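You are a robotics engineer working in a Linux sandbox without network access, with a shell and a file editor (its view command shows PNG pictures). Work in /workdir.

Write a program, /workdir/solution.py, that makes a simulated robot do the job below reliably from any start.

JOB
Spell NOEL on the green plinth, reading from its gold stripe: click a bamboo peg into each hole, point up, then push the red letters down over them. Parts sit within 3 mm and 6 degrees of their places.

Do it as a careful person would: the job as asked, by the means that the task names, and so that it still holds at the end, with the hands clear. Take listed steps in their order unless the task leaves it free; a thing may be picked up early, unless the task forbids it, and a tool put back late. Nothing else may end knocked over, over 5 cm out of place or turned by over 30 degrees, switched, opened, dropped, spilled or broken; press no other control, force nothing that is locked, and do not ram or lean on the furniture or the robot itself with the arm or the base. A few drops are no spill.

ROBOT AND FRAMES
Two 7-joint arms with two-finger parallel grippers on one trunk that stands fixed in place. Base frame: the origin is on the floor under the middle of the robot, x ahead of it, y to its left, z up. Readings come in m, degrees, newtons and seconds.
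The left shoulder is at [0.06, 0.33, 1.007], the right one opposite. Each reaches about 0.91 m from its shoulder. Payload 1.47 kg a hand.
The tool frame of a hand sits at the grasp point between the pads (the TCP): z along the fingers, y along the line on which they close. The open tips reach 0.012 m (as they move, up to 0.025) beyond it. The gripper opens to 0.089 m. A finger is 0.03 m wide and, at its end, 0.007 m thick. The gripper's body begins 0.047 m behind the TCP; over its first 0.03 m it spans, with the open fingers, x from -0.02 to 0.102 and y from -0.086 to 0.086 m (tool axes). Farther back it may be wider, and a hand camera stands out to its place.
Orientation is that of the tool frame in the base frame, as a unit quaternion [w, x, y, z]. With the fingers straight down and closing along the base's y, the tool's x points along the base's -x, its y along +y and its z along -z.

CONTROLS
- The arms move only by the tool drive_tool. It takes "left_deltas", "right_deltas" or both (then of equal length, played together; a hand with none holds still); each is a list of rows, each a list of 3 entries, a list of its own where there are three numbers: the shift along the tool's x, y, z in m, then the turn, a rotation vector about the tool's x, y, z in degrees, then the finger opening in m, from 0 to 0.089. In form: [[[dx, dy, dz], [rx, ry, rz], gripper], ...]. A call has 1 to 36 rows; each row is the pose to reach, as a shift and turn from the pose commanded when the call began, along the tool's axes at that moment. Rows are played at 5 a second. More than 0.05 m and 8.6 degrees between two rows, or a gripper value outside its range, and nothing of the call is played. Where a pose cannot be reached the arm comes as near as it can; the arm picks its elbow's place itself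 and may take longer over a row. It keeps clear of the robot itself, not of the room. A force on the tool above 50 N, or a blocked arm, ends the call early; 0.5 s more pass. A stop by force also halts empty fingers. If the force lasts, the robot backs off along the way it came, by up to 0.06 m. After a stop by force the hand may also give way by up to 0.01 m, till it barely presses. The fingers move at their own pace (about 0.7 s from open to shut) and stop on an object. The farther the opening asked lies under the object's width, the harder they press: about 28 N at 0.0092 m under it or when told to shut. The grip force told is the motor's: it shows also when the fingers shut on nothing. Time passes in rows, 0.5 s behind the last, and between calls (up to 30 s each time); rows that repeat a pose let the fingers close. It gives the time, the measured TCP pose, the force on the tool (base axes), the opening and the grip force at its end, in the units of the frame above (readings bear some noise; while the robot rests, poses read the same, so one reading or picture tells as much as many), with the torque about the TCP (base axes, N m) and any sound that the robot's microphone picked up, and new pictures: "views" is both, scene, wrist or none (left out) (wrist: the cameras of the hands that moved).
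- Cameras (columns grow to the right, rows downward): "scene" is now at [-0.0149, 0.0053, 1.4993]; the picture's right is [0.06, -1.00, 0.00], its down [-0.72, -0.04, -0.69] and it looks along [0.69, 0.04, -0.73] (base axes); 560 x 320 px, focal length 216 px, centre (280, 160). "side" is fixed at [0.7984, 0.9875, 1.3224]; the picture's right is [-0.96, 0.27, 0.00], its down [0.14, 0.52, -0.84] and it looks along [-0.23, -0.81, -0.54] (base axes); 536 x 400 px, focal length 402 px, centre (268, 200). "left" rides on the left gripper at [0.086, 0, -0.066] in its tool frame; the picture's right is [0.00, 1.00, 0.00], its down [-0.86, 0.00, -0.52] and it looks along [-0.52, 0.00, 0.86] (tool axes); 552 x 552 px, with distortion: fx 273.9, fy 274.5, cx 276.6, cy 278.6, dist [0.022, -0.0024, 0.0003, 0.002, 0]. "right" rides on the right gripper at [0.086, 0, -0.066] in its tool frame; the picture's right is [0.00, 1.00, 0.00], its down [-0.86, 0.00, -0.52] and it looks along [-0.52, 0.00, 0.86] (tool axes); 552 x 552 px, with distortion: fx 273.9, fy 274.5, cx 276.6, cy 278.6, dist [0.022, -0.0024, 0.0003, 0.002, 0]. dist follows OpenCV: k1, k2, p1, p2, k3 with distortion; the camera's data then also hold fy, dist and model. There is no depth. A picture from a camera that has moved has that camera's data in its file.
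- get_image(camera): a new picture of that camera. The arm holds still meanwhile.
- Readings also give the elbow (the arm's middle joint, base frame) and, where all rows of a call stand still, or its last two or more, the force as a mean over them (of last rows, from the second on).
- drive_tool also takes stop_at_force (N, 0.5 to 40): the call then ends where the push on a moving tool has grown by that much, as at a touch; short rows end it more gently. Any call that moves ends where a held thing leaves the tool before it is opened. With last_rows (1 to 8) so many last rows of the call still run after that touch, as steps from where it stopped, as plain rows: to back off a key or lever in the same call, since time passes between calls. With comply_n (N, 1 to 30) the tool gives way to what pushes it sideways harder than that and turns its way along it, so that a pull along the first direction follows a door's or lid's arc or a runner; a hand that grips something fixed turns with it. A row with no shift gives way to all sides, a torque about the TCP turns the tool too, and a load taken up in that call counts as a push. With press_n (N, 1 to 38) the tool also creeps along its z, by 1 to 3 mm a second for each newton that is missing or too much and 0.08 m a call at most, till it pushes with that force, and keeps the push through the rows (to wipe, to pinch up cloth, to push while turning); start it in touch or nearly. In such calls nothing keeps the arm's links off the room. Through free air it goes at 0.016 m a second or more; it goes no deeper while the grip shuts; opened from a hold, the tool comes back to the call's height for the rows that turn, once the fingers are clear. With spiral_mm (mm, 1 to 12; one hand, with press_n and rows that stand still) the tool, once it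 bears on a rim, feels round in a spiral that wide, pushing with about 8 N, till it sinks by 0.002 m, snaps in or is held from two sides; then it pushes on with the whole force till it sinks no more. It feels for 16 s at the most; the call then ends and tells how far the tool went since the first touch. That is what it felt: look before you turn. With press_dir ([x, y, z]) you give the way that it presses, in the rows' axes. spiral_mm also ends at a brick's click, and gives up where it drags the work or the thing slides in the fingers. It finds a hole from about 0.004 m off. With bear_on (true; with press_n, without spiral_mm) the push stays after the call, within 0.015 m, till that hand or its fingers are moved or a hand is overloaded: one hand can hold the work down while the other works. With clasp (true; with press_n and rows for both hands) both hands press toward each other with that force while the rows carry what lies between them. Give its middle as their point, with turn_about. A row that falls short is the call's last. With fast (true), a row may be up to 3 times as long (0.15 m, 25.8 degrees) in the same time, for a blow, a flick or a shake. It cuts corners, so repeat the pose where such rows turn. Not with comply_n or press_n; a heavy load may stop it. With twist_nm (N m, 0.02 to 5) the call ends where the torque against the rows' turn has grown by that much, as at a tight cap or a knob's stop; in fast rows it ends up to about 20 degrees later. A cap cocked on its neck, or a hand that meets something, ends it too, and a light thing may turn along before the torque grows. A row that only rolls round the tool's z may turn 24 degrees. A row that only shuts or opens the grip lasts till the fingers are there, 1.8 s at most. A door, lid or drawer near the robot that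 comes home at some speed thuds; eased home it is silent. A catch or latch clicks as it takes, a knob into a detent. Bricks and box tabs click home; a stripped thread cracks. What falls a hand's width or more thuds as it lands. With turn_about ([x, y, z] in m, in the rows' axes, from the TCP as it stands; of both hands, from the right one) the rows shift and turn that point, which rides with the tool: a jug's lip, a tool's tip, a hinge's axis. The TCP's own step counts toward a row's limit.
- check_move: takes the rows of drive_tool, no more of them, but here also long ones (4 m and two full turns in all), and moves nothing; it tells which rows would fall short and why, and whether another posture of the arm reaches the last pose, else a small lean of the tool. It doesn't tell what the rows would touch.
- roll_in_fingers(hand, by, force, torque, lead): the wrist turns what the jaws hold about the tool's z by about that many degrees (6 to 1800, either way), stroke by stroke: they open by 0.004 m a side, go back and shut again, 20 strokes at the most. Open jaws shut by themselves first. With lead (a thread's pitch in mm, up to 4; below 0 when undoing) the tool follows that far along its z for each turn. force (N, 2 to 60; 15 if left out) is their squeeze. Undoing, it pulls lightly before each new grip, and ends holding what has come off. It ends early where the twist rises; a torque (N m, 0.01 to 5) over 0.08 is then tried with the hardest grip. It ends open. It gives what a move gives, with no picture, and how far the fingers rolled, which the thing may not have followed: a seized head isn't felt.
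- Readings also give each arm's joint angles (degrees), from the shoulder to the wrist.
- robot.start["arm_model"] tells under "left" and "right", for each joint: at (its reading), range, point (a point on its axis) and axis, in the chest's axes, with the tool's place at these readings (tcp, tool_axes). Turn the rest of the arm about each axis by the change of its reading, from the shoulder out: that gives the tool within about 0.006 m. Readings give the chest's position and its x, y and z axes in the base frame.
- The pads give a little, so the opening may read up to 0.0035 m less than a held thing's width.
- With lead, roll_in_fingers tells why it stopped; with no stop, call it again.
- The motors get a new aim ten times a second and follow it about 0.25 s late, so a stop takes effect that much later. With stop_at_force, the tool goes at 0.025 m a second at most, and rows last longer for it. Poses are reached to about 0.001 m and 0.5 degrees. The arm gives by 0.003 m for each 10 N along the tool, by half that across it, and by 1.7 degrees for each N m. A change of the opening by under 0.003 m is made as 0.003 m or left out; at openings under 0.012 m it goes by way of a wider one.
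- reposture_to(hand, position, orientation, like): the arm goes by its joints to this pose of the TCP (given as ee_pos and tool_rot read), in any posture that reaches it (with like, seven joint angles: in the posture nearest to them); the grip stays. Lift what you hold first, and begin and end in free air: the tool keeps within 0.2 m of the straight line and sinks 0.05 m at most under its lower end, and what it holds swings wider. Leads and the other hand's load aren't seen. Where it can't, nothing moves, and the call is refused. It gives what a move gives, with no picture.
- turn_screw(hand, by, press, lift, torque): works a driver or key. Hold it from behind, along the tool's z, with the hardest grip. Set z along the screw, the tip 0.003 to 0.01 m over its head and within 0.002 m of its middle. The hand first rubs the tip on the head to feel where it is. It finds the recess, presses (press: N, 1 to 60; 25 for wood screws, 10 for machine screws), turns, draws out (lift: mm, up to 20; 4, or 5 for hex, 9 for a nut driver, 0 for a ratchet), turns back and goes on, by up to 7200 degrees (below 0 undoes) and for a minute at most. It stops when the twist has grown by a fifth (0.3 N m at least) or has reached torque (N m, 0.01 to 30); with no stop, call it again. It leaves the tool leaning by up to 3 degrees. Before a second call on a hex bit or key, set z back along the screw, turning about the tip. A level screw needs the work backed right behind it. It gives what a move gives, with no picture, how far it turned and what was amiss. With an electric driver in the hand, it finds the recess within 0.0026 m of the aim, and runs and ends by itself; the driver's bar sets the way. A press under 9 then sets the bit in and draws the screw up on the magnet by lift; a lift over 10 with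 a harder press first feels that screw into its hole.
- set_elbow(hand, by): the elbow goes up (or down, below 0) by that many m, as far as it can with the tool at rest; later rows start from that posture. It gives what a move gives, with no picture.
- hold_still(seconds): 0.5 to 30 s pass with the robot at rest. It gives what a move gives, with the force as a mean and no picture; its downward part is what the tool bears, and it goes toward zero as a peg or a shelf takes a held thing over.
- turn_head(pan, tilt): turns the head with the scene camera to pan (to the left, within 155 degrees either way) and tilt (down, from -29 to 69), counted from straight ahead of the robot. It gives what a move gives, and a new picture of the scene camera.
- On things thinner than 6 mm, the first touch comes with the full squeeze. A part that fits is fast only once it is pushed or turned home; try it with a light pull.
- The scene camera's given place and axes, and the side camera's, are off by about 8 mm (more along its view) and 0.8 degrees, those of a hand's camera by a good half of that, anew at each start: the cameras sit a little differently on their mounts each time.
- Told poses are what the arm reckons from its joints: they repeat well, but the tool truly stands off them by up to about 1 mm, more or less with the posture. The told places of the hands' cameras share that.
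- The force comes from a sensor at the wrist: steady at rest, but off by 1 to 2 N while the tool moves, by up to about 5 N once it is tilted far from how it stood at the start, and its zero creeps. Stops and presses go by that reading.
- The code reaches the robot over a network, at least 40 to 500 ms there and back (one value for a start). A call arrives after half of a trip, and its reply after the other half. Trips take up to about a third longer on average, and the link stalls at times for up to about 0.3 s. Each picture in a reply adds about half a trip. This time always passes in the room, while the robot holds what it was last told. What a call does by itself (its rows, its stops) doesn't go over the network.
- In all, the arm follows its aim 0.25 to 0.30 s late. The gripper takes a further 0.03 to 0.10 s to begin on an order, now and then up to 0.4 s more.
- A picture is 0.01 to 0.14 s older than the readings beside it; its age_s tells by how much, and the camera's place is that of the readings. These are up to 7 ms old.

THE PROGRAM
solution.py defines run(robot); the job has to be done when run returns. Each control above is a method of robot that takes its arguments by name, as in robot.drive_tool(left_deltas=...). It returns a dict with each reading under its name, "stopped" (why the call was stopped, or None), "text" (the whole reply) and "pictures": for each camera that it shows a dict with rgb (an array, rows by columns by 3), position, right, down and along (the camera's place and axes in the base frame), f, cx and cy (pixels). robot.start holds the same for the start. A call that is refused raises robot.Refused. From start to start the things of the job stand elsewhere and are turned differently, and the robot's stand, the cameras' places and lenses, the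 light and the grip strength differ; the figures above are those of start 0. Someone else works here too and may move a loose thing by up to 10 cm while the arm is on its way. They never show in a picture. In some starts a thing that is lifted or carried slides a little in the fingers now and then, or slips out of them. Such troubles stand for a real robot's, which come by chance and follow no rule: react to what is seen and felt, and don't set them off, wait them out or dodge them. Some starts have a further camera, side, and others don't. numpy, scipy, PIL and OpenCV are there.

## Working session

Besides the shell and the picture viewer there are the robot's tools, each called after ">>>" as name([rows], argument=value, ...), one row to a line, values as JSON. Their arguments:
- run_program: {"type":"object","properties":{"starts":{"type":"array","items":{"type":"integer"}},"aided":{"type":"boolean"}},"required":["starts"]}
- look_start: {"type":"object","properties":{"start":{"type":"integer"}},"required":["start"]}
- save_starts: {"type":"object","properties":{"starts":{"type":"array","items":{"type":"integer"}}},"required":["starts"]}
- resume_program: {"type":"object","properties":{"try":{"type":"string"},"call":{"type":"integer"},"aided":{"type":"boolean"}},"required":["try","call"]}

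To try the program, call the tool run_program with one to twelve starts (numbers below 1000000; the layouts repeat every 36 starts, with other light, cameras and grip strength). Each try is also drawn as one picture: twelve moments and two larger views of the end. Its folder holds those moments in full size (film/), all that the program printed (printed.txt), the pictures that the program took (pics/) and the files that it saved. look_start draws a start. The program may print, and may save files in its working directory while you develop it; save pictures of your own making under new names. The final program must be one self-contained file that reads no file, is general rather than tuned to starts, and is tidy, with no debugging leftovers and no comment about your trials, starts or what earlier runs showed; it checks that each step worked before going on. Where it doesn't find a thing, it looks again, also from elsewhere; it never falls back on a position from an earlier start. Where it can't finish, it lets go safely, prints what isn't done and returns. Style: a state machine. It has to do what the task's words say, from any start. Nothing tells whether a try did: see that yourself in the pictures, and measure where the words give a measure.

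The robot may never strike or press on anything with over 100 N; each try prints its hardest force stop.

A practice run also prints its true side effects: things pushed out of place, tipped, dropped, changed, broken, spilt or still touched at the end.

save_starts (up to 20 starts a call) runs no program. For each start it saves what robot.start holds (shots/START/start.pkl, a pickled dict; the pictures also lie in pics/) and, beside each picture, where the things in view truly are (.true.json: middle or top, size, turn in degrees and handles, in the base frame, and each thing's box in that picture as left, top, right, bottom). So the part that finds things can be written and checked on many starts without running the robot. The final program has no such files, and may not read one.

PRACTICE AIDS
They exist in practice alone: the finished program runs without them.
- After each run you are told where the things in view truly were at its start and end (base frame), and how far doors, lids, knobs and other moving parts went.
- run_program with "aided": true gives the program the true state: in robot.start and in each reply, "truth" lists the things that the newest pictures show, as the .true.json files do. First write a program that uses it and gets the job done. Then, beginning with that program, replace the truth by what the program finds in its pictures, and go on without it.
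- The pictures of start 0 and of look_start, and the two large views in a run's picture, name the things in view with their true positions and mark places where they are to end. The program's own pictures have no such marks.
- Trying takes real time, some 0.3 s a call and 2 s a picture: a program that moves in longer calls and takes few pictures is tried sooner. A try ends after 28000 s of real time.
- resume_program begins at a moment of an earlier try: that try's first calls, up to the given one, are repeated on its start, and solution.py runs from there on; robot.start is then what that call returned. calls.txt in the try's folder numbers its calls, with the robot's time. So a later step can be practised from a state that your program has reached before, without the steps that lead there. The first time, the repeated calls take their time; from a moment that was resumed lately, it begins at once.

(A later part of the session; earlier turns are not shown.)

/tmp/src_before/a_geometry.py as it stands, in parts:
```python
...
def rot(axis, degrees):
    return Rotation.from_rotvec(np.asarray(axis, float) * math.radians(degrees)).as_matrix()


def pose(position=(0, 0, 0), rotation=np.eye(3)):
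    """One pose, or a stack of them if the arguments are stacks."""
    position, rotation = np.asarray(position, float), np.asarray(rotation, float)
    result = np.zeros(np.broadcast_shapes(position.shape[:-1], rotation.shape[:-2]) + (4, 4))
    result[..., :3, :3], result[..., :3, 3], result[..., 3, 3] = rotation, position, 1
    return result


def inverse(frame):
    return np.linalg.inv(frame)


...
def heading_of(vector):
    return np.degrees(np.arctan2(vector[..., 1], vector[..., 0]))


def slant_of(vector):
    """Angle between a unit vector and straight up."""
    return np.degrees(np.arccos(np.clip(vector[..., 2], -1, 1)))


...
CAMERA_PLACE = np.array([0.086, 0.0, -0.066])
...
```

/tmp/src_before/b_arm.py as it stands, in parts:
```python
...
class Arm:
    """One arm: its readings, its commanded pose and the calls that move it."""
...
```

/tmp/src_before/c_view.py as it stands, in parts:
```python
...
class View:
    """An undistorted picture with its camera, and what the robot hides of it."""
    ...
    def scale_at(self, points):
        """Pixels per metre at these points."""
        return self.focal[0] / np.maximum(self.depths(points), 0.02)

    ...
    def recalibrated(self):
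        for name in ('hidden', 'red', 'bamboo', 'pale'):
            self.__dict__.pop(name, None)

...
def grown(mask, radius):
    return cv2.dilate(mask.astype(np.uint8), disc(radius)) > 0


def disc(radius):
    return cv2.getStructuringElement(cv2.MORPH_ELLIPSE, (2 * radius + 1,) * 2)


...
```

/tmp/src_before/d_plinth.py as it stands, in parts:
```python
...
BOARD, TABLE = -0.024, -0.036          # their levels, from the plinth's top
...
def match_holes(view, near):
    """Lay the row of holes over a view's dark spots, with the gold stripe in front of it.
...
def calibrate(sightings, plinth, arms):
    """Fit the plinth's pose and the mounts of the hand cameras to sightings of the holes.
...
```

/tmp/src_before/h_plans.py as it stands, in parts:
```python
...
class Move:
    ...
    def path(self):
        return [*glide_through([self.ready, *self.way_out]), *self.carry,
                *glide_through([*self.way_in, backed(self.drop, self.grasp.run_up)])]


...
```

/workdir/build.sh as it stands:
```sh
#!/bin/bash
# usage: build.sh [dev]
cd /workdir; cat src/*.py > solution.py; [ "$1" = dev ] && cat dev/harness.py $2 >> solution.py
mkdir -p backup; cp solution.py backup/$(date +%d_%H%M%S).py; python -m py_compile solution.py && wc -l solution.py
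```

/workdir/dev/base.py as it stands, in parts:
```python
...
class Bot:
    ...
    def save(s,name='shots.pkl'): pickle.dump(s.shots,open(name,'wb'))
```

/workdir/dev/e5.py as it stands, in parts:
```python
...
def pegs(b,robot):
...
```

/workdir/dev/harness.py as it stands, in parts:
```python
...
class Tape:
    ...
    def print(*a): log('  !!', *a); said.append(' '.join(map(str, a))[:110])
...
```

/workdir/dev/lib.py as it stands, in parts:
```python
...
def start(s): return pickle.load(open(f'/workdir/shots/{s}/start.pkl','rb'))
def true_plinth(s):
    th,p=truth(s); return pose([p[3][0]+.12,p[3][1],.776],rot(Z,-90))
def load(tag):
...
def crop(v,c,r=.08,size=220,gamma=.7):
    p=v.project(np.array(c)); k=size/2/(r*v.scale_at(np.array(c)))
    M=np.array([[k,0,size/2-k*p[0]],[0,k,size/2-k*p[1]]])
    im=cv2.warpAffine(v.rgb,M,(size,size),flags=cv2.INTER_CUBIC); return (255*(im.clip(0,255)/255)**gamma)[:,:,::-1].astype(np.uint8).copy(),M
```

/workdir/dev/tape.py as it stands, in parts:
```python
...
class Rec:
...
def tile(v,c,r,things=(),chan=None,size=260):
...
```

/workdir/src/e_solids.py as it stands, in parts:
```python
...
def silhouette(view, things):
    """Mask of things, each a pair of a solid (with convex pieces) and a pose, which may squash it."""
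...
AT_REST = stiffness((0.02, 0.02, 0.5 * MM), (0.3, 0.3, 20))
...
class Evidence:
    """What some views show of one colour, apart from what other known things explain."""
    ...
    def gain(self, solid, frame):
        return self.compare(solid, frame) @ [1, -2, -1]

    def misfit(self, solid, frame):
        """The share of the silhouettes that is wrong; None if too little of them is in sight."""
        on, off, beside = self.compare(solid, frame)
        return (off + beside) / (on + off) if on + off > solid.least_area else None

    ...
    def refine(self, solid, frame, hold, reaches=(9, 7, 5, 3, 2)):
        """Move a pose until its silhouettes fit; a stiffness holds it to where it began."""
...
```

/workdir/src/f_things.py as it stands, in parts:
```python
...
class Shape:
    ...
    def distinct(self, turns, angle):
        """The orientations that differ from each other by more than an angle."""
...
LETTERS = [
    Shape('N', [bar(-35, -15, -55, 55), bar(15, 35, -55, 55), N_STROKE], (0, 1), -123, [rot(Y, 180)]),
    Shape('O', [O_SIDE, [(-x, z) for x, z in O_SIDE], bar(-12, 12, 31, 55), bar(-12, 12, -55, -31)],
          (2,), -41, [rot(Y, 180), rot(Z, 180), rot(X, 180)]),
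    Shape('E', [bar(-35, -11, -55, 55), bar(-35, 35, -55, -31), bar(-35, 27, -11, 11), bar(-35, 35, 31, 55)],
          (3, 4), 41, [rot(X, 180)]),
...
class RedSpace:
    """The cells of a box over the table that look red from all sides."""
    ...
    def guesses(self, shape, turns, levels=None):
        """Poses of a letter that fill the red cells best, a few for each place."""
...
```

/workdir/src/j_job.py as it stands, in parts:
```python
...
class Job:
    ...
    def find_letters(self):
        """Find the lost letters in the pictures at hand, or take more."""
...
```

>>> run_program(starts=[237], aided=true)

```text
start 237: the program ran to its end; ended at 113 s after 46 calls; force stops 0; side effects: none; picture: runs/041_start237/film.png
truly, at the start (base frame, m): tall letter n middle [0.705, -0.284, 0.807], turned -98.0 degrees; tall letter o middle [0.641, 0.247, 0.807], turned 56.0 degrees; tall letter e middle [0.721, -0.096, 0.807], turned 89.0 degrees; tall letter l middle [0.712, 0.309, 0.807], turned -79.0 degrees; bamboo peg middle [0.675, 0.15, 0.771], turned -90.0 degrees; bamboo peg middle [0.675, 0.11, 0.771], turned -90.0 degrees; bamboo peg middle [0.675, 0.07, 0.771], turned -90.0 degrees; bamboo peg middle [0.675, 0.03, 0.771], turned -90.0 degrees; bamboo peg middle [0.675, -0.01, 0.771], turned -90.0 degrees; bamboo peg middle [0.675, -0.05, 0.771], turned -90.0 degrees; bamboo peg middle [0.675, -0.09, 0.771], turned -90.0 degrees
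truly, at the end (base frame, m): tall letter n middle [0.705, -0.284, 0.807], turned -98.0 degrees; tall letter o middle [0.641, 0.247, 0.807], turned 56.0 degrees; tall letter e middle [0.721, -0.096, 0.807], turned 89.0 degrees; tall letter l middle [0.712, 0.309, 0.807], turned -79.0 degrees; bamboo peg middle [0.675, 0.15, 0.771], turned -90.0 degrees; bamboo peg middle [0.675, 0.11, 0.771], turned -90.0 degrees; bamboo peg middle [0.675, 0.07, 0.771], turned -90.0 degrees; bamboo peg middle [0.675, 0.03, 0.771], turned -90.0 degrees; bamboo peg middle [0.675, -0.01, 0.771], turned -90.0 degrees; bamboo peg middle [0.675, -0.05, 0.771], turned -90.0 degrees; bamboo peg middle [0.675, -0.09, 0.771], turned -90.0 degrees
t=113 calls=46 Not done: no peg is clicked into hole 1; no peg is clicked into hole 2; no peg is clicked into hole 3; no peg
```

```bash
cd /workdir; cp backup/final_v1.py solution.py; cat runs/041_start237/log.txt; ls runs/041_start237/pics/*.png | xargs -n1 basename | tr '\n' ' '; ls runs/*/tape.pkl | tr '\n' ' '; du -sh runs; df -h /workdir | tail -1
```

```text
0s [0] FIND_PLINTH
0s [0] SURVEY
    plinth [794.4, 30.0, 777.0] -89.89 pegs 7 [0.795, 0.03, 0.764]
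78s [35] CHOOSE
78s [35] FIND_LETTERS
    cpu 7.3
    E [125.1, -73.4, 30.8] err [0.2, 0.8, 0.8] yaw 88/89.0 tilt 0/0
    O [-216.7, -153.9, 31.0] err [-1.0, -0.6, 1.0] yaw 57/56.0 tilt 0/0
    L [-279.1, -82.6, 30.8] err [-0.7, -0.0, 0.8] yaw -80/-79.0 tilt 0/0
  !! TIME CAP
103s [43] FINISH
  !! Not done: no peg is clicked into hole 1; no peg is clicked into hole 2; no peg is clicked into hole 3; no peg is clicked into hole 4; no peg is clicked into hole 5; no peg is clicked into hole 6; no peg is clicked into hole 7; the N is not on its pegs; the O is not on its pegs; the E is not on its pegs; the L is not on its pegs.
000_left.png 000_right.png 000_scene.png 000_side.png 002_left.png 006_left.png 009_left.png 012_left.png 018_left.png 023_left.png 026_right.png 028_right.png 031_right.png 035_right.png 040_right.png 045_right.png 048_right.png 050_right.png 056_right.png runs/014_start14/tape.pkl runs/014_start2/tape.pkl runs/014_start3/tape.pkl runs/014_start7/tape.pkl runs/016_start0/tape.pkl runs/016_start1/tape.pkl runs/016_start10/tape.pkl runs/016_start12/tape.pkl runs/016_start14/tape.pkl runs/016_start2/tape.pkl runs/016_start21/tape.pkl runs/016_start3/tape.pkl runs/016_start31/tape.pkl runs/016_start5/tape.pkl runs/016_start8/tape.pkl runs/016_start9/tape.pkl runs/019_start1/tape.pkl runs/019_start12/tape.pkl runs/019_start2/tape.pkl runs/019_start21/tape.pkl runs/019_start3/tape.pkl runs/019_start34/tape.pkl runs/020_start0/tape.pkl runs/020_start1/tape.pkl runs/020_start11/tape.pkl runs/020_start12/tape.pkl runs/020_start2/tape.pkl runs/020_start21/tape.pkl runs/020_start3/tape.pkl runs/020_start31/tape.pkl runs/020_start33/tape.pkl runs/020_start34/tape.pkl runs/020_start5/tape.pkl runs/020_start9/tape.pkl runs/021_start0/tape.pkl runs/021_start1/tape.pkl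 runs/021_start33/tape.pkl runs/022_start1/tape.pkl runs/022_start12/tape.pkl runs/022_start2/tape.pkl runs/022_start21/tape.pkl runs/022_start3/tape.pkl runs/022_start9/tape.pkl runs/023_start1/tape.pkl runs/023_start12/tape.pkl runs/023_start2/tape.pkl runs/023_start21/tape.pkl runs/023_start3/tape.pkl runs/023_start34/tape.pkl runs/023_start5/tape.pkl runs/023_start9/tape.pkl runs/024_start0/tape.pkl runs/024_start1/tape.pkl runs/024_start11/tape.pkl runs/024_start12/tape.pkl runs/024_start2/tape.pkl runs/024_start21/tape.pkl runs/024_start3/tape.pkl runs/024_start31/tape.pkl runs/024_start33/tape.pkl runs/024_start34/tape.pkl runs/024_start5/tape.pkl runs/024_start9/tape.pkl runs/025_start0/tape.pkl runs/025_start1/tape.pkl runs/025_start11/tape.pkl runs/025_start15/tape.pkl runs/025_start16/tape.pkl runs/025_start2/tape.pkl runs/025_start3/tape.pkl runs/025_start33/tape.pkl runs/025_start4/tape.pkl runs/025_start6/tape.pkl runs/025_start7/tape.pkl runs/025_start9/tape.pkl runs/026_start0/tape.pkl runs/026_start1/tape.pkl runs/026_start11/tape.pkl runs/026_start15/tape.pkl runs/026_start21/tape.pkl runs/026_start24/tape.pkl runs/026_start3/tape.pkl runs/026_start31/tape.pkl runs/026_start34/tape.pkl runs/026_start5/tape.pkl runs/026_start7/tape.pkl runs/026_start9/tape.pkl runs/029_start0/tape.pkl runs/029_start10/tape.pkl runs/029_start12/tape.pkl runs/029_start13/tape.pkl runs/029_start21/tape.pkl runs/029_start22/tape.pkl runs/029_start25/tape.pkl runs/029_start26/tape.pkl runs/029_start32/tape.pkl runs/029_start34/tape.pkl runs/029_start35/tape.pkl runs/029_start5/tape.pkl runs/030_start1/tape.pkl runs/030_start19/tape.pkl runs/030_start21/tape.pkl runs/030_start24/tape.pkl runs/030_start25/tape.pkl runs/030_start27/tape.pkl runs/030_start28/tape.pkl runs/030_start30/tape.pkl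 runs/030_start34/tape.pkl runs/030_start4/tape.pkl runs/030_start6/tape.pkl runs/030_start8/tape.pkl runs/031_start11/tape.pkl runs/031_start14/tape.pkl runs/031_start15/tape.pkl runs/031_start16/tape.pkl runs/031_start17/tape.pkl runs/031_start18/tape.pkl runs/031_start2/tape.pkl runs/031_start20/tape.pkl runs/031_start23/tape.pkl runs/031_start3/tape.pkl runs/031_start7/tape.pkl runs/031_start9/tape.pkl runs/032_start0/tape.pkl runs/032_start10/tape.pkl runs/032_start12/tape.pkl runs/032_start13/tape.pkl runs/032_start22/tape.pkl runs/032_start26/tape.pkl runs/032_start29/tape.pkl runs/032_start31/tape.pkl runs/032_start32/tape.pkl runs/032_start33/tape.pkl runs/032_start35/tape.pkl runs/032_start5/tape.pkl runs/033_start11/tape.pkl runs/034_start11/tape.pkl runs/035_start1/tape.pkl runs/035_start14/tape.pkl runs/035_start16/tape.pkl runs/035_start17/tape.pkl runs/035_start2/tape.pkl runs/035_start20/tape.pkl runs/035_start28/tape.pkl runs/035_start3/tape.pkl runs/035_start4/tape.pkl runs/035_start7/tape.pkl runs/035_start8/tape.pkl runs/035_start9/tape.pkl runs/036_start1/tape.pkl runs/036_start14/tape.pkl runs/036_start16/tape.pkl runs/036_start17/tape.pkl runs/036_start2/tape.pkl runs/036_start20/tape.pkl runs/036_start28/tape.pkl runs/036_start3/tape.pkl runs/036_start4/tape.pkl runs/036_start7/tape.pkl runs/036_start8/tape.pkl runs/036_start9/tape.pkl runs/037_start1/tape.pkl runs/037_start14/tape.pkl runs/037_start16/tape.pkl runs/037_start17/tape.pkl runs/037_start2/tape.pkl runs/037_start20/tape.pkl runs/037_start28/tape.pkl runs/037_start3/tape.pkl runs/037_start4/tape.pkl runs/037_start7/tape.pkl runs/037_start8/tape.pkl runs/037_start9/tape.pkl runs/038_start114/tape.pkl runs/038_start119/tape.pkl runs/038_start123/tape.pkl runs/038_start126/tape.pkl runs/038_start127/tape.pkl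 runs/038_start129/tape.pkl runs/038_start131/tape.pkl runs/038_start132/tape.pkl runs/038_start133/tape.pkl runs/038_start135/tape.pkl runs/038_start138/tape.pkl runs/038_start142/tape.pkl runs/041_start237/tape.pkl 21G	runs
/dev/vda        252G   25G   57G  30% /
```

```bash
cd /workdir; cat > dev/t80.py <<'E'
from tape import *
R=Rec('041_start237'); V=list(R.V.values()); print([v.n for v in V])
N=LETTERS[0]; mid=R.P[:3,3]; box=(mid+[-0.25,-0.65,TABLE], mid+[0.28,0.65,0.14], R.P[2,3])
T=pose([.705,-.284,.807],rot(Z,-98))
def show(tag,views,fr,others):
    ev=Evidence(views,'red',others)
    print(tag,(fr[:3,3]*1e3).round(1),'yaw %.0f tilt %.0f'%(heading_of(fr[:3,0]),slant_of(fr[:3,2])),'gain %.5f misfit %.3f'%(ev.gain(N,fr),ev.misfit(N,fr)))
    for name,g in (('true',T),('mirror',T@pose(rotation=rot(Z,180)))):
        f=ev.refine(N,g,AT_REST); print('    ',name,(f[:3,3]*1e3).round(1),'gain %.5f misfit %.3f'%(ev.gain(N,f),ev.misfit(N,f)),[ (v.n,None if (m:=Evidence([v],'red',others).misfit(N,f)) is None else round(m,3)) for v in views])
s,d=find_letters(V[:12],LETTERS,[],*box); print([k.name for k in s],[k.name for k in d])
others=list(s.items()); show('survey',V[:12],d[N],others)
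s2,d2=find_letters(V[9:15],[N],others,*box); print([k.name for k in s2],[k.name for k in d2]); show('second',V[9:15],{**s2,**d2}[N],others)
for views in (V[:12],V[9:15]):
    ev=Evidence(views,'red',others); sp=RedSpace(ev,*box[:2])
    for g in sp.guesses(N,N.resting_turns,[box[2]+TABLE,box[2]+BOARD,box[2]]):
        f=ev.refine(N,g,AT_REST); print('  guess',(g[:3,3]*1e3).round(),'yaw %.0f tilt %.0f'%(heading_of(g[:3,0]),slant_of(g[:3,2])),'->',(f[:3,3]*1e3).round(),'yaw %.0f'%heading_of(f[:3,0]),'%.5f'%ev.gain(N,f))
    print()
ims=[tile(v,T[:3,3],.09,[(N,T,(0,255,0))]) for v in V[9:15]]+[tile(v,T[:3,3],.09,[],'red') for v in V[9:15]]
cv2.imwrite('/tmp/a.png',np.vstack([np.hstack(ims[:6]),np.hstack(ims[6:])]))
E
cd dev; timeout 400 python t80.py
```

```text
[2, 5, 7, 10, 14, 18, 20, 22, 24, 27, 31, 35, 37, 39, 43]
['E', 'O', 'L'] ['N']
survey [ 704.9 -283.9  807.9] yaw -96 tilt 0 gain 0.03493 misfit 0.006
     true [ 705.1 -284.1  807.3] gain 0.03508 misfit 0.005 [(2, np.float64(0.0)), (5, np.float64(0.0)), (7, np.float64(0.0)), (10, np.float64(0.004)), (14, None), (18, np.float64(0.0)), (20, None), (22, None), (24, None), (27, np.float64(0.007)), (31, np.float64(0.01)), (35, np.float64(0.0))]
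     mirror [ 705.3 -284.4  807.2] gain 0.03431 misfit 0.016 [(2, np.float64(0.0)), (5, np.float64(0.0)), (7, np.float64(0.0)), (10, np.float64(0.022)), (14, None), (18, np.float64(0.0)), (20, None), (22, None), (24, None), (27, np.float64(0.012)), (31, np.float64(0.038)), (35, np.float64(0.001))]
['N'] []
second [ 705.3 -282.7  807.6] yaw -97 tilt 0 gain 0.03874 misfit 0.003
     true [ 705.5 -282.7  807. ] gain 0.03882 misfit 0.003 [(27, np.float64(0.012)), (31, np.float64(0.002)), (35, np.float64(0.0)), (37, np.float64(0.0)), (39, np.float64(0.0)), (43, np.float64(0.0))]
     mirror [ 705.6 -282.7  807. ] gain 0.03710 misfit 0.023 [(27, np.float64(0.021)), (31, np.float64(0.036)), (35, np.float64(0.0)), (37, np.float64(0.0)), (39, np.float64(0.076)), (43, np.float64(0.016))]
  guess [ 700. -278.  808.] yaw 75 tilt 0 -> [ 705. -284.  808.] yaw 83 0.03422
  guess [ 700. -278.  808.] yaw -105 tilt 0 -> [ 705. -284.  808.] yaw -96 0.03493
  guess [ 712. -278.  808.] yaw -60 tilt 0 -> [ 720. -281.  808.] yaw -57 0.01426
  guess [ 706. -284.  808.] yaw 120 tilt 0 -> [ 714. -285.  808.] yaw 102 0.02257
  guess [ 706. -284.  808.] yaw 30 tilt 0 -> [ 704. -284.  808.] yaw 40 0.01684
  guess [ 706. -290.  812.] yaw 90 tilt 90 -> [ 707. -305.  812.] yaw 162 0.01401

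  guess [ 706. -284.  808.] yaw -105 tilt 0 -> [ 705. -283.  808.] yaw -97 0.03874
  guess [ 706. -284.  808.] yaw 75 tilt 0 -> [ 705. -283.  808.] yaw 82 0.03713
  guess [ 706. -284.  796.] yaw 30 tilt 0 -> [ 707. -284.  796.] yaw 36 0.01739
  guess [ 700. -290.  808.] yaw 120 tilt 0 -> [ 692. -286.  808.] yaw 114 0.00962
  guess [ 706. -284.  796.] yaw -150 tilt 0 -> [ 710. -285.  796.] yaw -139 0.01700
  guess [ 700. -290.  808.] yaw -60 tilt 0 -> [ 692. -287.  808.] yaw -66 0.01076
```

View /tmp/a.png

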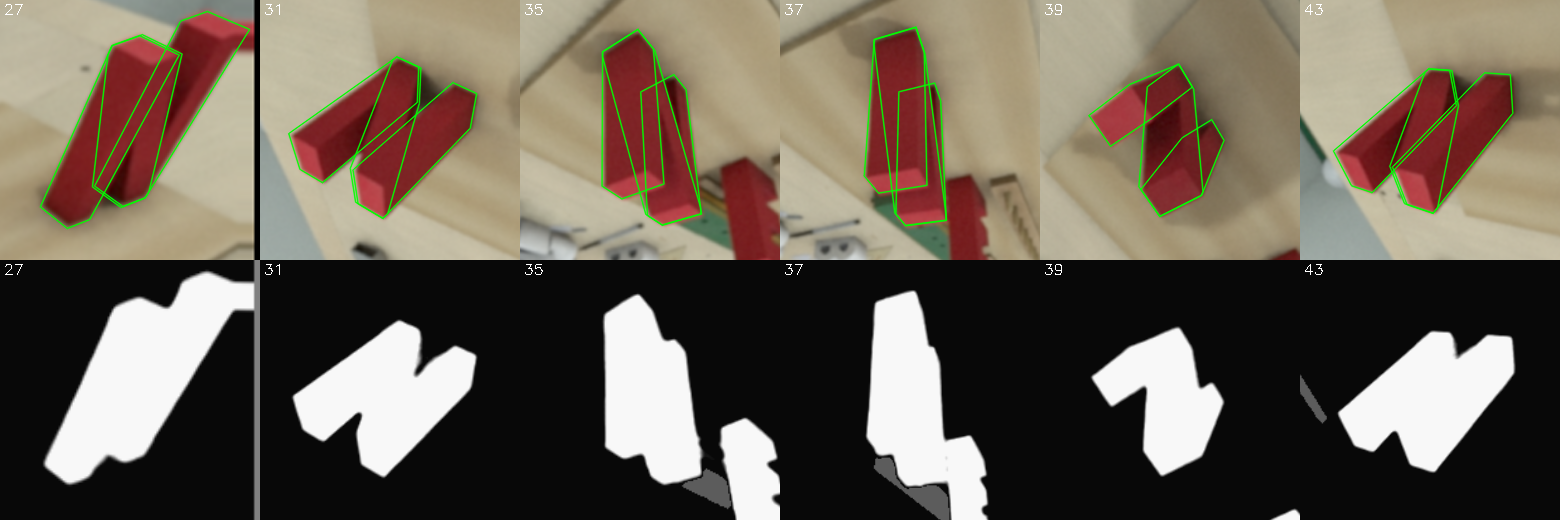

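```bash
cd /workdir; ./build.sh dev
```

```text
2612 solution.py
```

>>> run_program(starts=[237], aided=true)

```text
start 237: the program ran to its end; ended at 900 s after 436 calls; force stops 0; side effects: none; picture: runs/042_start237/film.png
truly, at the start (base frame, m): tall letter n middle [0.705, -0.284, 0.807], turned -98.0 degrees; tall letter o middle [0.641, 0.247, 0.807], turned 56.0 degrees; tall letter e middle [0.721, -0.096, 0.807], turned 89.0 degrees; tall letter l middle [0.712, 0.309, 0.807], turned -79.0 degrees; bamboo peg middle [0.675, 0.15, 0.771], turned -90.0 degrees; bamboo peg middle [0.675, 0.11, 0.771], turned -90.0 degrees; bamboo peg middle [0.675, 0.07, 0.771], turned -90.0 degrees; bamboo peg middle [0.675, 0.03, 0.771], turned -90.0 degrees; bamboo peg middle [0.675, -0.01, 0.771], turned -90.0 degrees; bamboo peg middle [0.675, -0.05, 0.771], turned -90.0 degrees; bamboo peg middle [0.675, -0.09, 0.771], turned -90.0 degrees
truly, at the end (base frame, m): tall letter n middle [0.795, 0.152, 0.831], turned -90.0 degrees; tall letter o middle [0.794, 0.07, 0.831], turned -87.0 degrees; tall letter e middle [0.794, -0.012, 0.831], turned -90.0 degrees; tall letter l middle [0.795, -0.094, 0.831], turned -90.0 degrees; bamboo peg middle [0.794, 0.177, 0.776], turned -117.0 degrees; bamboo peg middle [0.794, 0.127, 0.776], turned -85.0 degrees; bamboo peg middle [0.794, 0.07, 0.776], turned -87.0 degrees; bamboo peg middle [0.794, 0.008, 0.777], turned -86.0 degrees; bamboo peg middle [0.794, -0.024, 0.777], turned -75.0 degrees; bamboo peg middle [0.795, -0.072, 0.776], turned -81.0 degrees; bamboo peg middle [0.794, -0.113, 0.777], turned -88.0 degrees
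t=900 calls=436 NOEL stands on its pegs.
```

```bash
cd /workdir; cp backup/final_v1.py solution.py; grep -n -A6 "FIND_LETTERS" runs/042_start237/log.txt | head -30; grep -n -E "MOVE [NOEL]|measure [NOEL]|slip|!!" runs/042_start237/log.txt; tail -14 runs/042_start237/log.txt; ls runs/042_start237/pics/*.png | xargs -n1 basename | tr '\n' ' '; python3 - <<'E'
import json
for n in '002_left 035_right 040_right 045_right 048_right 050_right 056_right 064_left'.split():
    print(n,[json.load(open(f'/workdir/runs/{r}_start237/pics/{n}.json'))['position'] for r in ('040','042')])
E
```

```text
6:79s [35] FIND_LETTERS
7-    cpu 7.3
8-    E [125.4, -73.5, 30.8] err [0.1, 0.6, 0.9] yaw 88/89.0 tilt 0/0
9-    O [-216.4, -154.4, 30.9] err [-0.9, -0.7, 1.1] yaw 56/56.0 tilt 0/0
10-    L [-279.1, -83.0, 30.8] err [-0.5, 0.1, 0.9] yaw -80/-79.0 tilt 0/0
11-103s [43] CHOOSE
12:103s [43] FIND_LETTERS
13-    E [125.4, -73.5, 30.8] err [0.1, 0.6, 0.9] yaw 88/89.0 tilt 0/0
14-    O [-216.4, -154.4, 30.9] err [-0.9, -0.7, 1.1] yaw 56/56.0 tilt 0/0
15-    L [-279.1, -83.0, 30.8] err [-0.5, 0.1, 0.9] yaw -80/-79.0 tilt 0/0
16-    N [312.7, -89.4, 30.4] err [0.2, 1.3, 0.6] yaw -98/-98.0 tilt 0/0
17-103s [43] CHOOSE
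18-    MOVE peg left 15/-113 > 15/-150 from [-120.0, -120.0, 14.0] to [-148.0, 0.0, 26.0] lean 0 rows 5
231:    MOVE E right 15/-106 > 15/99 from [125.4, -73.5, 30.8] to [180.0, -76.0, 31.0] lean 0 rows 33
233:    measure E misfit 0.0 err [-0.4, 1.2, 0.9] yaw 89/89.0 tilt 0/0
238:    slip foot [0.8, -1.4, -2.2] angle -0.4 fit err [0.3, 0.2, -1.0] yaw -60/-60.0 tilt 0/1 nominal err [-0.3, 1.3, 1.2] yaw -60/-60.0 tilt 0/1
243:    measure E misfit 0.012 err [0.5, 0.9, 0.9] yaw -61/-60.0 tilt 0/0
246:    MOVE E left 29/146 > 31/101 from [178.1, -76.1, 30.8] to [41.0, -9.6, 54.2] lean 10 rows 6
248:    measure E misfit 0.0 err [-0.9, 0.2, 0.7] yaw -60/-60.0 tilt 0/0
253:    slip foot [0.2, 0.6, -1.4] angle 1.1 fit err [0.3, 2.0, 1.1] yaw -90/-90.0 tilt 10/10 nominal err [0.1, 2.4, 2.5] yaw -90/-90.0 tilt 10/10
261:    measure E misfit 0.014 err [-0.3, -0.8, 0.8] yaw -90/-90.0 tilt 3/0
264:    MOVE O left 30/79 > 30/-83 from [-216.4, -154.4, 30.9] to [-41.0, -4.8, 54.8] lean 5 rows 23
266:    measure O misfit 0.0 err [0.3, -0.5, 1.1] yaw 56/56.0 tilt 0/0
271:    slip foot [0.0, 3.9, -0.5] angle -1.6 fit err [-0.3, 0.1, 1.7] yaw -90/-90.0 tilt 5/5 nominal err [-0.4, -2.2, 2.3] yaw -90/-90.0 tilt 5/5
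275:    measure O misfit 0.0 err [-0.2, -1.3, 1.2] yaw -88/-88.0 tilt 1/0
278:    MOVE N right 0/-101 > 0/-71 from [312.7, -89.4, 30.4] to [235.0, -125.0, 31.0] lean 0 rows 6
280:    measure N misfit 0.0 err [0.1, 0.7, 0.5] yaw -98/-98.0 tilt 0/0
285:    slip foot [0.3, -0.6, 0.5] angle 0.6 fit err [-0.3, 0.8, 1.3] yaw -60/-60.0 tilt 1/0 nominal err [-0.4, 0.9, 0.8] yaw -60/-60.0 tilt 0/0
290:    measure N misfit 0.001 err [-1.1, 0.4, 1.0] yaw -60/-61.0 tilt 0/0
293:    MOVE N left 29/-24 > 30/-87 from [234.6, -125.7, 30.8] to [-123.0, -4.8, 54.8] lean 5 rows 10
295:    measure N misfit 0.0 err [-0.8, -1.1, 0.9] yaw -61/-61.0 tilt 0/0
300:    slip foot [0.0, 4.0, -0.2] angle -2.8 fit err [-0.4, 1.5, 0.9] yaw -90/-90.0 tilt 6/5 nominal err [-0.4, 0.3, 1.1] yaw -90/-90.0 tilt 5/5
305:    measure N misfit 0.001 err [0.2, -0.9, -0.9] yaw -90/-90.0 tilt 1/0
308:    MOVE L left 0/-79 > 0/-115 from [-279.1, -83.0, 30.8] to [-235.0, -125.0, 31.0] lean 0 rows 6
310:    measure L misfit 0.0 err [-0.3, -1.2, 0.9] yaw -79/-79.0 tilt 0/0
315:    slip foot [0.3, 0.5, -1.1] angle -0.7 fit err [-0.4, -0.8, -0.0] yaw -120/-120.0 tilt 1/0 nominal err [-0.4, -0.6, 1.1] yaw -120/-120.0 tilt 0/0
320:    measure L misfit 0.011 err [-0.2, -0.4, 1.0] yaw -120/-120.0 tilt 0/0
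323:    MOVE L right 45/-152 > 45/-91 from [-234.6, -125.7, 30.9] to [123.0, -4.8, 54.8] lean 5 rows 10
325:    measure L misfit 0.0 err [0.6, 3.1, 1.0] yaw -120/-120.0 tilt 0/0
330:    slip foot [-0.0, 0.6, 0.1] angle -0.8 fit err [-0.1, 0.3, 0.9] yaw -90/-90.0 tilt 5/5 nominal err [-0.1, 0.5, 0.8] yaw -90/-90.0 tilt 5/5
334:    measure L misfit 0.0 err [-1.0, 1.2, 1.5] yaw -90/-90.0 tilt 1/0
338:    measure E misfit 0.017 err [0.0, -1.5, -0.2] yaw -90/-90.0 tilt 0/0
339:    measure O misfit 0.004 err [0.3, -0.9, -0.7] yaw -88/-87.0 tilt 0/0
340:    measure L misfit 0.003 err [-0.8, 0.0, 0.5] yaw -90/-90.0 tilt 1/0
341:    measure N misfit 0.003 err [-0.6, -0.4, -0.5] yaw -90/-90.0 tilt 0/0
347:  !! NOEL stands on its pegs.
    measure L misfit 0.0 err [-1.0, 1.2, 1.5] yaw -90/-90.0 tilt 1/0
    after [0.0, 0.0, 0.0] err [-0.4, 1.0, 1.1] yaw -90/-90.0 tilt 0/0 True
865s [422] CHOOSE
865s [422] INSPECT_SIGN
    measure E misfit 0.017 err [0.0, -1.5, -0.2] yaw -90/-90.0 tilt 0/0
    measure O misfit 0.004 err [0.3, -0.9, -0.7] yaw -88/-87.0 tilt 0/0
    measure L misfit 0.003 err [-0.8, 0.0, 0.5] yaw -90/-90.0 tilt 1/0
    measure N misfit 0.003 err [-0.6, -0.4, -0.5] yaw -90/-90.0 tilt 0/0
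    E [43.5, -0.5, 53.6] err [0.0, -1.5, -0.2] yaw -90/-90.0 tilt 0/0
    O [-39.1, -0.2, 53.2] err [0.3, -0.9, -0.7] yaw -88/-87.0 tilt 0/0
    L [124.0, -0.3, 54.4] err [-0.8, 0.0, 0.5] yaw -90/-90.0 tilt 1/0
    N [-121.6, -0.1, 53.3] err [-0.6, -0.4, -0.5] yaw -90/-90.0 tilt 0/0
894s [434] FINISH
  !! NOEL stands on its pegs.
000_left.png 000_right.png 000_scene.png 000_side.png 002_left.png 006_left.png 009_left.png 012_left.png 018_left.png 023_left.png 026_right.png 028_right.png 031_right.png 035_right.png 040_right.png 045_right.png 048_right.png 050_right.png 056_right.png 064_left.png 070_left.png 083_left.png 097_left.png 104_left.png 115_left.png 130_left.png 136_left.png 151_left.png 167_left.png 172_left.png 183_left.png 198_left.png 203_left.png 213_left.png 231_right.png 238_right.png 247_right.png 258_right.png 272_right.png 286_right.png 291_right.png 302_right.png 318_left.png 322_right.png 328_right.png 335_left.png 336_right.png 341_left.png 342_right.png 349_left.png 354_left.png 355_right.png 369_left.png 370_right.png 373_left.png 378_left.png 379_right.png 387_left.png 388_right.png 395_right.png 400_left.png 401_right.png 407_left.png 408_right.png 415_left.png 420_left.png 421_right.png 430_left.png 431_right.png 436_left.png 441_left.png 442_right.png 447_left.png 448_right.png 456_right.png 461_left.png 462_right.png 470_left.png 471_right.png 477_left.png 480_left.png 484_right.png 002_left [[0.67, 0.2446, 1.0022], [0.6693, 0.2446, 1.0023]]
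035_right [[0.5052, 0.1326, 1.0413], [0.5064, 0.132, 1.0405]]
040_right [[0.5551, -0.1307, 0.9746], [0.5545, -0.131, 0.9744]]
045_right [[0.5782, -0.4529, 0.975], [0.5785, -0.4532, 0.9744]]
048_right [[0.6234, -0.4493, 0.9622], [0.6244, -0.4495, 0.9627]]
050_right [[0.6222, -0.2899, 1.0334], [0.6228, -0.2898, 1.0348]]
056_right [[0.6012, -0.1309, 0.9625], [0.601, -0.1315, 0.9625]]
064_left [[0.5971, 0.0723, 0.8726], [0.5969, 0.0722, 0.8721]]
```

```bash
cd /workdir; cat > dev/saved.py <<'E'
from tape import *
import json
from PIL import Image
def saved_views(tag, like=None):
    """Views from the pictures of an unaided run; the other arm is taken from a tape `like` (same picture number) or left out."""
    rd=dict(start(0)); arms=[Arm(None,rd,h) for h in('left','right')]; V=[]
    for f in sorted(glob.glob(f'/workdir/runs/{tag}/pics/*.json')):
        n,side=os.path.basename(f)[:-5].split('_')
        if n=='000' or side not in('left','right'): continue
        p=json.load(open(f)); p['rgb']=np.array(Image.open(f[:-4]+'png').convert('RGB'))
        a=arms[side=='right']; v=View(p,[],a); v.n=int(n); v.side=side
        tool=v.told@inverse(pose(CAMERA_PLACE,np.array([[0,1,0],[-.857,0,-.515],[-.515,0,.857]]).T))
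        v.arms=[(True,tool,.0888,None)]; V.append(v)
    return arms,V
E
cat > dev/t81.py <<'E'
from saved import *
arms,V=saved_views('040_start237'); TP=true_plinth(237%36)
R=Rec('041_start237')
for v,w in zip(V,R.V.values()): v.arms=w.arms
S=[(v,*m[:2]) for v in V[:12] if (m:=match_holes(v,TP))]; P,res=calibrate(S,TP,arms); [v.recalibrated() for v in V]
print(P[:3,3],res)
N=LETTERS[0]; mid=P[:3,3]; box=(mid+[-0.25,-0.65,TABLE], mid+[0.28,0.65,0.14], P[2,3])
T=pose([.705,-.284,.807],rot(Z,-98))
def show(tag,views,fr,others):
    ev=Evidence(views,'red',others)
    print(tag,(fr[:3,3]*1e3).round(1),'yaw %.0f tilt %.0f'%(heading_of(fr[:3,0]),slant_of(fr[:3,2])),'gain %.5f misfit %.3f'%(ev.gain(N,fr),ev.misfit(N,fr)))
s,d=find_letters(V[:12],LETTERS,[],*box); print([k.name for k in s],[k.name for k in d])
others=[p for p in s.items() if p[0] is not N]; show('survey',V[:12],{**s,**d}[N],others)
rng=np.random.default_rng(0)
for k in range(8):
    j=rng.normal(size=3)*[.0005,.0005,.0003]*(k>0); b=(box[0]+j,box[1]+j,box[2]+j[2])
    s2,d2=find_letters(V[9:15],[N],others,*b); print([k.name for k in s2],[k.name for k in d2],end=' '); show('second',V[9:15],{**s2,**d2}[N],others)
    ev=Evidence(V[9:15],'red',others); sp=RedSpace(ev,*b[:2])
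    print('     ',['%.0f/%.0f>%.0f:%.4f'%(heading_of(g[:3,0]),slant_of(g[:3,2]),heading_of((f:=ev.refine(N,g,AT_REST))[:3,0]),ev.gain(N,f)) for g in sp.guesses(N,N.resting_turns,[b[2]+TABLE,b[2]+BOARD,b[2]])])
E
cd dev; timeout 500 python t81.py
```

```text
[0.79439452 0.02998015 0.77721887] 0.0586154239617116
['E', 'O', 'L'] ['N']
survey [ 704.1 -283.6  808.1] yaw -96 tilt 0 gain 0.03478 misfit 0.007
['N'] [] second [ 705.2 -282.5  807.6] yaw 81 tilt 0 gain 0.03706 misfit 0.023
      ['-105/0>-97:0.0338', '75/0>81:0.0371', '30/0>45:0.0218', '120/0>114:0.0096', '-150/0>-135:0.0190', '-60/0>-64:0.0096']
['N'] [] second [ 705.  -282.6  807.8] yaw -97 tilt 0 gain 0.03871 misfit 0.003
      ['75/0>81:0.0371', '-105/0>-97:0.0387', '120/0>120:0.0090', '30/0>35:0.0175', '-150/0>-135:0.0188', '-60/0>-64:0.0097']
['N'] [] second [ 705.  -282.6  807.6] yaw -97 tilt 0 gain 0.03877 misfit 0.003
      ['-105/0>-97:0.0388', '75/0>83:0.0318', '30/0>35:0.0176', '120/0>120:0.0071', '-150/0>-136:0.0185', '-60/0>-64:0.0096']
['N'] [] second [ 705.  -282.5  807.3] yaw -98 tilt 1 gain 0.03884 misfit 0.002
      ['-105/0>-97:0.0338', '75/0>83:0.0320', '30/0>45:0.0217', '120/0>114:0.0095', '-150/0>-144:0.0153', '-60/0>-64:0.0096']
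['N'] [] second [ 705.3 -282.5  807.4] yaw 81 tilt 0 gain 0.03705 misfit 0.024
      ['-105/0>-97:0.0334', '75/0>81:0.0371', '30/0>45:0.0215', '-150/0>-131:0.0200', '120/0>114:0.0095', '-60/0>-64:0.0095']
['N'] [] second [ 705.2 -282.5  807.6] yaw 81 tilt 0 gain 0.03705 misfit 0.023
      ['-105/0>-97:0.0336', '75/0>81:0.0370', '120/0>114:0.0095', '30/0>45:0.0221', '-150/0>-143:0.0157', '-60/0>-64:0.0096']
['N'] [] second [ 705.2 -282.5  807.6] yaw 81 tilt 0 gain 0.03704 misfit 0.023
      ['-105/0>-97:0.0337', '75/0>81:0.0370', '120/0>114:0.0095', '30/0>35:0.0175', '-60/0>-64:0.0096', '-150/0>-139:0.0175']
['N'] [] second [ 705.  -282.6  807.7] yaw -97 tilt 0 gain 0.03872 misfit 0.003
      ['75/0>81:0.0371', '-105/0>-97:0.0387', '30/0>35:0.0176', '120/0>114:0.0095', '-150/0>-134:0.0192', '-60/0>-64:0.0096']
```

```bash
cd /workdir; cat dev/edit.py; cat > dev/t82.py <<'E'
from tape import *
import gc
def parts(ev,solid,frame,rival):
    out=[]
    for view,image in zip(ev.views,ev.images):
        scale=view.scale_at(frame[:3,3]); m=[silhouette(view,[(solid,e)]) for e in (frame,rival)]
        k=min(round(solid.grain*scale/2+.5),20)
        a,b=(cv2.erode(x,disc(k))*~grown(y,k) for x,y in (m,m[::-1]))
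        d=(a.astype(np.float32)-b)*image/max(scale,700)**2
        out.append((d.sum()*1e6,np.abs(d).sum()*1e6))
    return np.array(out)
def true_pose(t):
    if t['tilt']<2: return pose(t['centre'],rot(Z,t['yaw']))
rows=[]
for tag in sys.argv[2:]:
    try: R=Rec(tag)
    except Exception as e: print(tag,'skip',repr(e)); continue
    V=list(R.V.values())
    for i,v in enumerate(V):
        tp={k:true_pose(t) for k in LETTERS for t in v.truth if t['name']=='tall letter '+k.name.lower()}
        tilted=any(f is None for f in tp.values()); tp={k:f for k,f in tp.items() if f is not None}
        for k,f in tp.items():
            if k.name=='O': continue
            ev=Evidence([v],'red',[p for p in tp.items() if p[0] is not k])
            g=ev.refine(k,f,AT_REST); mf=ev.misfit(k,g)
            if mf is None: continue
            for j,turn in enumerate(k.distinct([np.eye(3),rot(Z,180),rot(X,180),rot(Y,180)],5)[1:]):
                rows.append((tag,v.n,i,k.name,j,mf,tilted,*parts(ev,k,g,g@pose(rotation=turn))[0]))
        v.recalibrated()
    del R,V; gc.collect(); print(tag,len(rows),flush=True)
pickle.dump(rows,open(sys.argv[1],'wb'))
E
cd dev; A=$(cd ../runs; ls -d 029_* 030_* | tr '\n' ' '); B=$(cd ../runs; ls -d 031_* 038_* 042_*| tr '\n' ' '); (OMP_NUM_THREADS=1 timeout 560 python t82.py /tmp/va.pkl $A > /tmp/va.log 2>&1 &); OMP_NUM_THREADS=1 timeout 560 python t82.py /tmp/vb.pkl $B > /tmp/vb.log 2>&1; sleep 15; tail -3 /tmp/va.log /tmp/vb.log
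```

```text
def sub(path, old, new):
    path='/workdir/src/'+path.removesuffix('.py')+'.py' if '/' not in path else path
    s=open(path).read()
    assert s.count(old)==1, (path, old, s.count(old))
    open(path,'w').write(s.replace(old,new))
def between(path, first, after, new):
    """replace from `first` up to (not including) `after`"""
    path='/workdir/src/'+path.removesuffix('.py')+'.py' if '/' not in path else path
    s=open(path).read()
    assert s.count(first)==1, (first, s.count(first))
    i=s.index(first); j=s.index(after,i+len(first)) if after else len(s)
    open(path,'w').write(s[:i]+new+s[j:])tail: option used in invalid context -- 3
```

```bash
cd /workdir; for s in 232 234 238; do echo $s; ls runs/040_start$s/pics/*.png | xargs -n1 basename | sed 's/.png//' | tr '\n' ' '; echo; done
```

```text
232
000_left 000_right 000_scene 000_side 003_left 007_left 011_left 014_left 017_left 022_left 025_right 027_right 030_right 047_right 052_right 057_right 061_left 067_left 081_left 096_left 102_left 116_left 129_left 136_left 149_left 161_left 168_left 180_left 192_left 198_left 210_left 223_left 229_left 241_left 253_left 258_left 270_left 284_left 289_right 293_left 299_left 300_right 307_left 308_right 311_left 317_left 318_right 324_left 325_right 331_left 337_left 338_right 345_left 346_right 350_left 356_left 357_right 365_left 366_right 370_left 373_left 376_right 
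234
000_left 000_right 000_scene 000_side 003_left 007_left 010_left 013_left 016_left 021_left 023_right 026_right 028_right 045_right 050_right 055_right 061_left 067_left 079_left 093_left 099_left 113_left 128_left 135_left 147_left 159_left 165_left 177_left 191_left 198_left 211_left 223_left 230_left 240_left 256_right 261_right 271_right 289_left 295_right 301_left 306_left 307_right 314_left 315_right 320_left 328_left 329_right 337_left 338_right 340_left 347_left 348_right 356_left 357_right 362_left 367_left 368_right 376_left 377_right 381_left 384_left 387_right 
238
000_left 000_right 000_scene 000_side 003_left 007_left 010_left 013_left 016_left 021_left 023_right 026_right 029_right 033_right 038_right 043_right 046_left 052_left 058_left 072_left 085_left 091_left 105_left 118_left 123_left 138_left 151_left 156_left 169_left 184_left 189_left 201_left 215_left 221_left 233_left 245_left 251_left 262_left 276_left 281_right 285_left 290_left 291_right 299_left 300_right 303_left 310_left 311_right 318_left 319_right 325_left 331_left 332_right 340_left 341_right 346_left 352_left 353_right 356_left 357_right 362_left 363_right 367_left 372_left 373_right 378_left 379_right 384_left 389_left 390_right 392_left 393_right 401_left 402_right 405_left 409_left 413_right 
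```

```bash
cd /workdir; tail -n 2 /tmp/va.log; tail -n 2 /tmp/vb.log; python3 - <<'E'
import pickle,numpy as np
R=pickle.load(open('/tmp/va.pkl','rb'))+pickle.load(open('/tmp/vb.pkl','rb'))
for name in 'NEL':
    r=[x for x in R if x[3]==name]; lead=np.array([x[7] for x in r]); told=np.array([x[8] for x in r])
    print(name,len(r))
    for lo,hi in ((0,20),(20,50),(50,100),(100,200),(200,400),(400,1e9)):
        m=(told>=lo)&(told<hi)
        if m.any(): print('  told',lo,hi,m.sum(),'ratio pct',np.percentile(lead[m]/(told[m]+1e-9),[0,1,5,50]).round(2))
    print('  worst',[(x[0],x[1],x[4],round(x[5],2),x[6],round(x[7]),round(x[8])) for x in sorted(r,key=lambda x:x[7]/(x[8]+100))[:6]])
    s={}
    for x in r:
        if x[2]<12: s.setdefault((x[0],x[4]),np.zeros(2)).__iadd__(x[7:9])
    a=np.array(list(s.values())); print('  survey lead pct',np.percentile(a[:,0],[0,5,25,50]).round(),'ratio',np.percentile(a[:,0]/(a[:,1]+100),[0,5,25,50]).round(2))
    print('  ',[(k,v.round().tolist()) for k,v in sorted(s.items(),key=lambda kv:kv[1][0])[:5]])
E
python3 -c "
from PIL import Image, ImageDraw
L=[(232,'284_left'),(232,'289_right'),(234,'289_left'),(234,'295_right'),(238,'276_left'),(238,'281_right')]
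o=Image.new('RGB',(3*520,2*400))
for i,(s,n) in enumerate(L):
    a=Image.open(f'runs/040_start{s}/pics/{n}.png').convert('RGB').crop((16,30,536,430)); ImageDraw.Draw(a).text((4,4),f'{s} {n}',fill=(255,255,0)); o.paste(a,(i//2*520,i%2*400))
o.save('/tmp/pegs.png')"
```

```text
030_start6 6270
030_start8 6424
038_start142 5386
042_start237 5596
N 2630
  told 0 20 1419 ratio pct [-1. -1.  0.  0.]
  told 20 50 251 ratio pct [-1.   -0.04  0.31  0.96]
  told 50 100 152 ratio pct [-1.   -0.69  0.3   0.99]
  told 100 200 178 ratio pct [-1.   -0.92  0.55  0.99]
  told 200 400 272 ratio pct [0.47 0.62 0.74 0.97]
  told 400 1000000000.0 358 ratio pct [-0.9   0.08  0.77  0.94]
  worst [('038_start126', 143, 0, np.float64(0.21), False, -493, 548), ('030_start6', 130, 0, np.float64(0.06), False, -178, 179), ('030_start24', 366, 0, np.float64(0.44), False, -637, 902), ('030_start34', 207, 0, np.float64(0.12), False, -160, 179), ('038_start142', 195, 0, np.float64(0.13), False, -113, 113), ('031_start18', 132, 0, np.float64(0.15), False, -99, 99)]
  survey lead pct [ 112.  208.  571. 1151.] ratio [0.5  0.55 0.77 0.85]
   [(('038_start131', 0), [112.0, 124.0]), (('031_start23', 0), [132.0, 145.0]), (('031_start17', 0), [183.0, 236.0]), (('031_start9', 0), [266.0, 315.0]), (('029_start21', 0), [316.0, 320.0])]
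E 2328
  told 0 20 528 ratio pct [-1. -1.  0.  0.]
  told 20 50 168 ratio pct [-1.   -1.    0.08  1.  ]
  told 50 100 198 ratio pct [-1.   -1.    0.71  1.  ]
  told 100 200 320 ratio pct [-1.    0.17  0.9   1.  ]
  told 200 400 460 ratio pct [-0.65  0.66  0.95  1.  ]
  told 400 1000000000.0 654 ratio pct [-0.49  0.84  0.97  1.  ]
  worst [('031_start3', 251, 0, np.float64(0.37), False, -166, 166), ('030_start34', 241, 0, np.float64(0.16), False, -147, 165), ('042_start237', 293, 0, np.float64(0.14), False, -111, 111), ('031_start2', 369, 0, np.float64(0.13), False, -96, 96), ('030_start30', 327, 0, np.float64(0.24), False, -83, 83), ('030_start27', 337, 0, np.float64(0.18), True, -130, 201)]
  survey lead pct [1028. 1316. 1818. 2363.] ratio [0.91 0.92 0.94 0.95]
   [(('038_start114', 0), [1028.0, 1029.0]), (('030_start6', 0), [1052.0, 1058.0]), (('038_start126', 0), [1315.0, 1317.0]), (('031_start20', 0), [1337.0, 1338.0]), (('031_start18', 0), [1355.0, 1356.0])]
L 7062
  told 0 20 333 ratio pct [-1. -1.  0.  0.]
  told 20 50 81 ratio pct [-1.   -0.54  0.36  1.  ]
  told 50 100 96 ratio pct [-1.   -0.81  0.76  1.  ]
  told 100 200 197 ratio pct [-1.    0.55  0.79  1.  ]
  told 200 400 344 ratio pct [-1.   -1.    0.45  1.  ]
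  told 400 1000000000.0 6011 ratio pct [-1.    0.22  0.94  1.  ]
  worst [('030_start6', 304, 0, np.float64(0.58), True, -2115, 2126), ('029_start21', 578, 0, np.float64(0.28), True, -771, 771), ('029_start21', 578, 2, np.float64(0.28), True, -771, 771), ('029_start21', 574, 0, np.float64(0.28), True, -766, 766), ('029_start21', 574, 2, np.float64(0.28), True, -766, 766), ('029_start21', 599, 0, np.float64(0.28), True, -760, 760)]
  survey lead pct [ 4078.  7252. 12818. 17611.] ratio [0.52 0.97 0.98 0.99]
   [(('031_start17', 1), [4078.0, 4093.0]), (('030_start4', 1), [4817.0, 4829.0]), (('030_start8', 1), [5372.0, 5394.0]), (('031_start17', 0), [6674.0, 6681.0]), (('029_start26', 1), [6939.0, 6987.0])]
```

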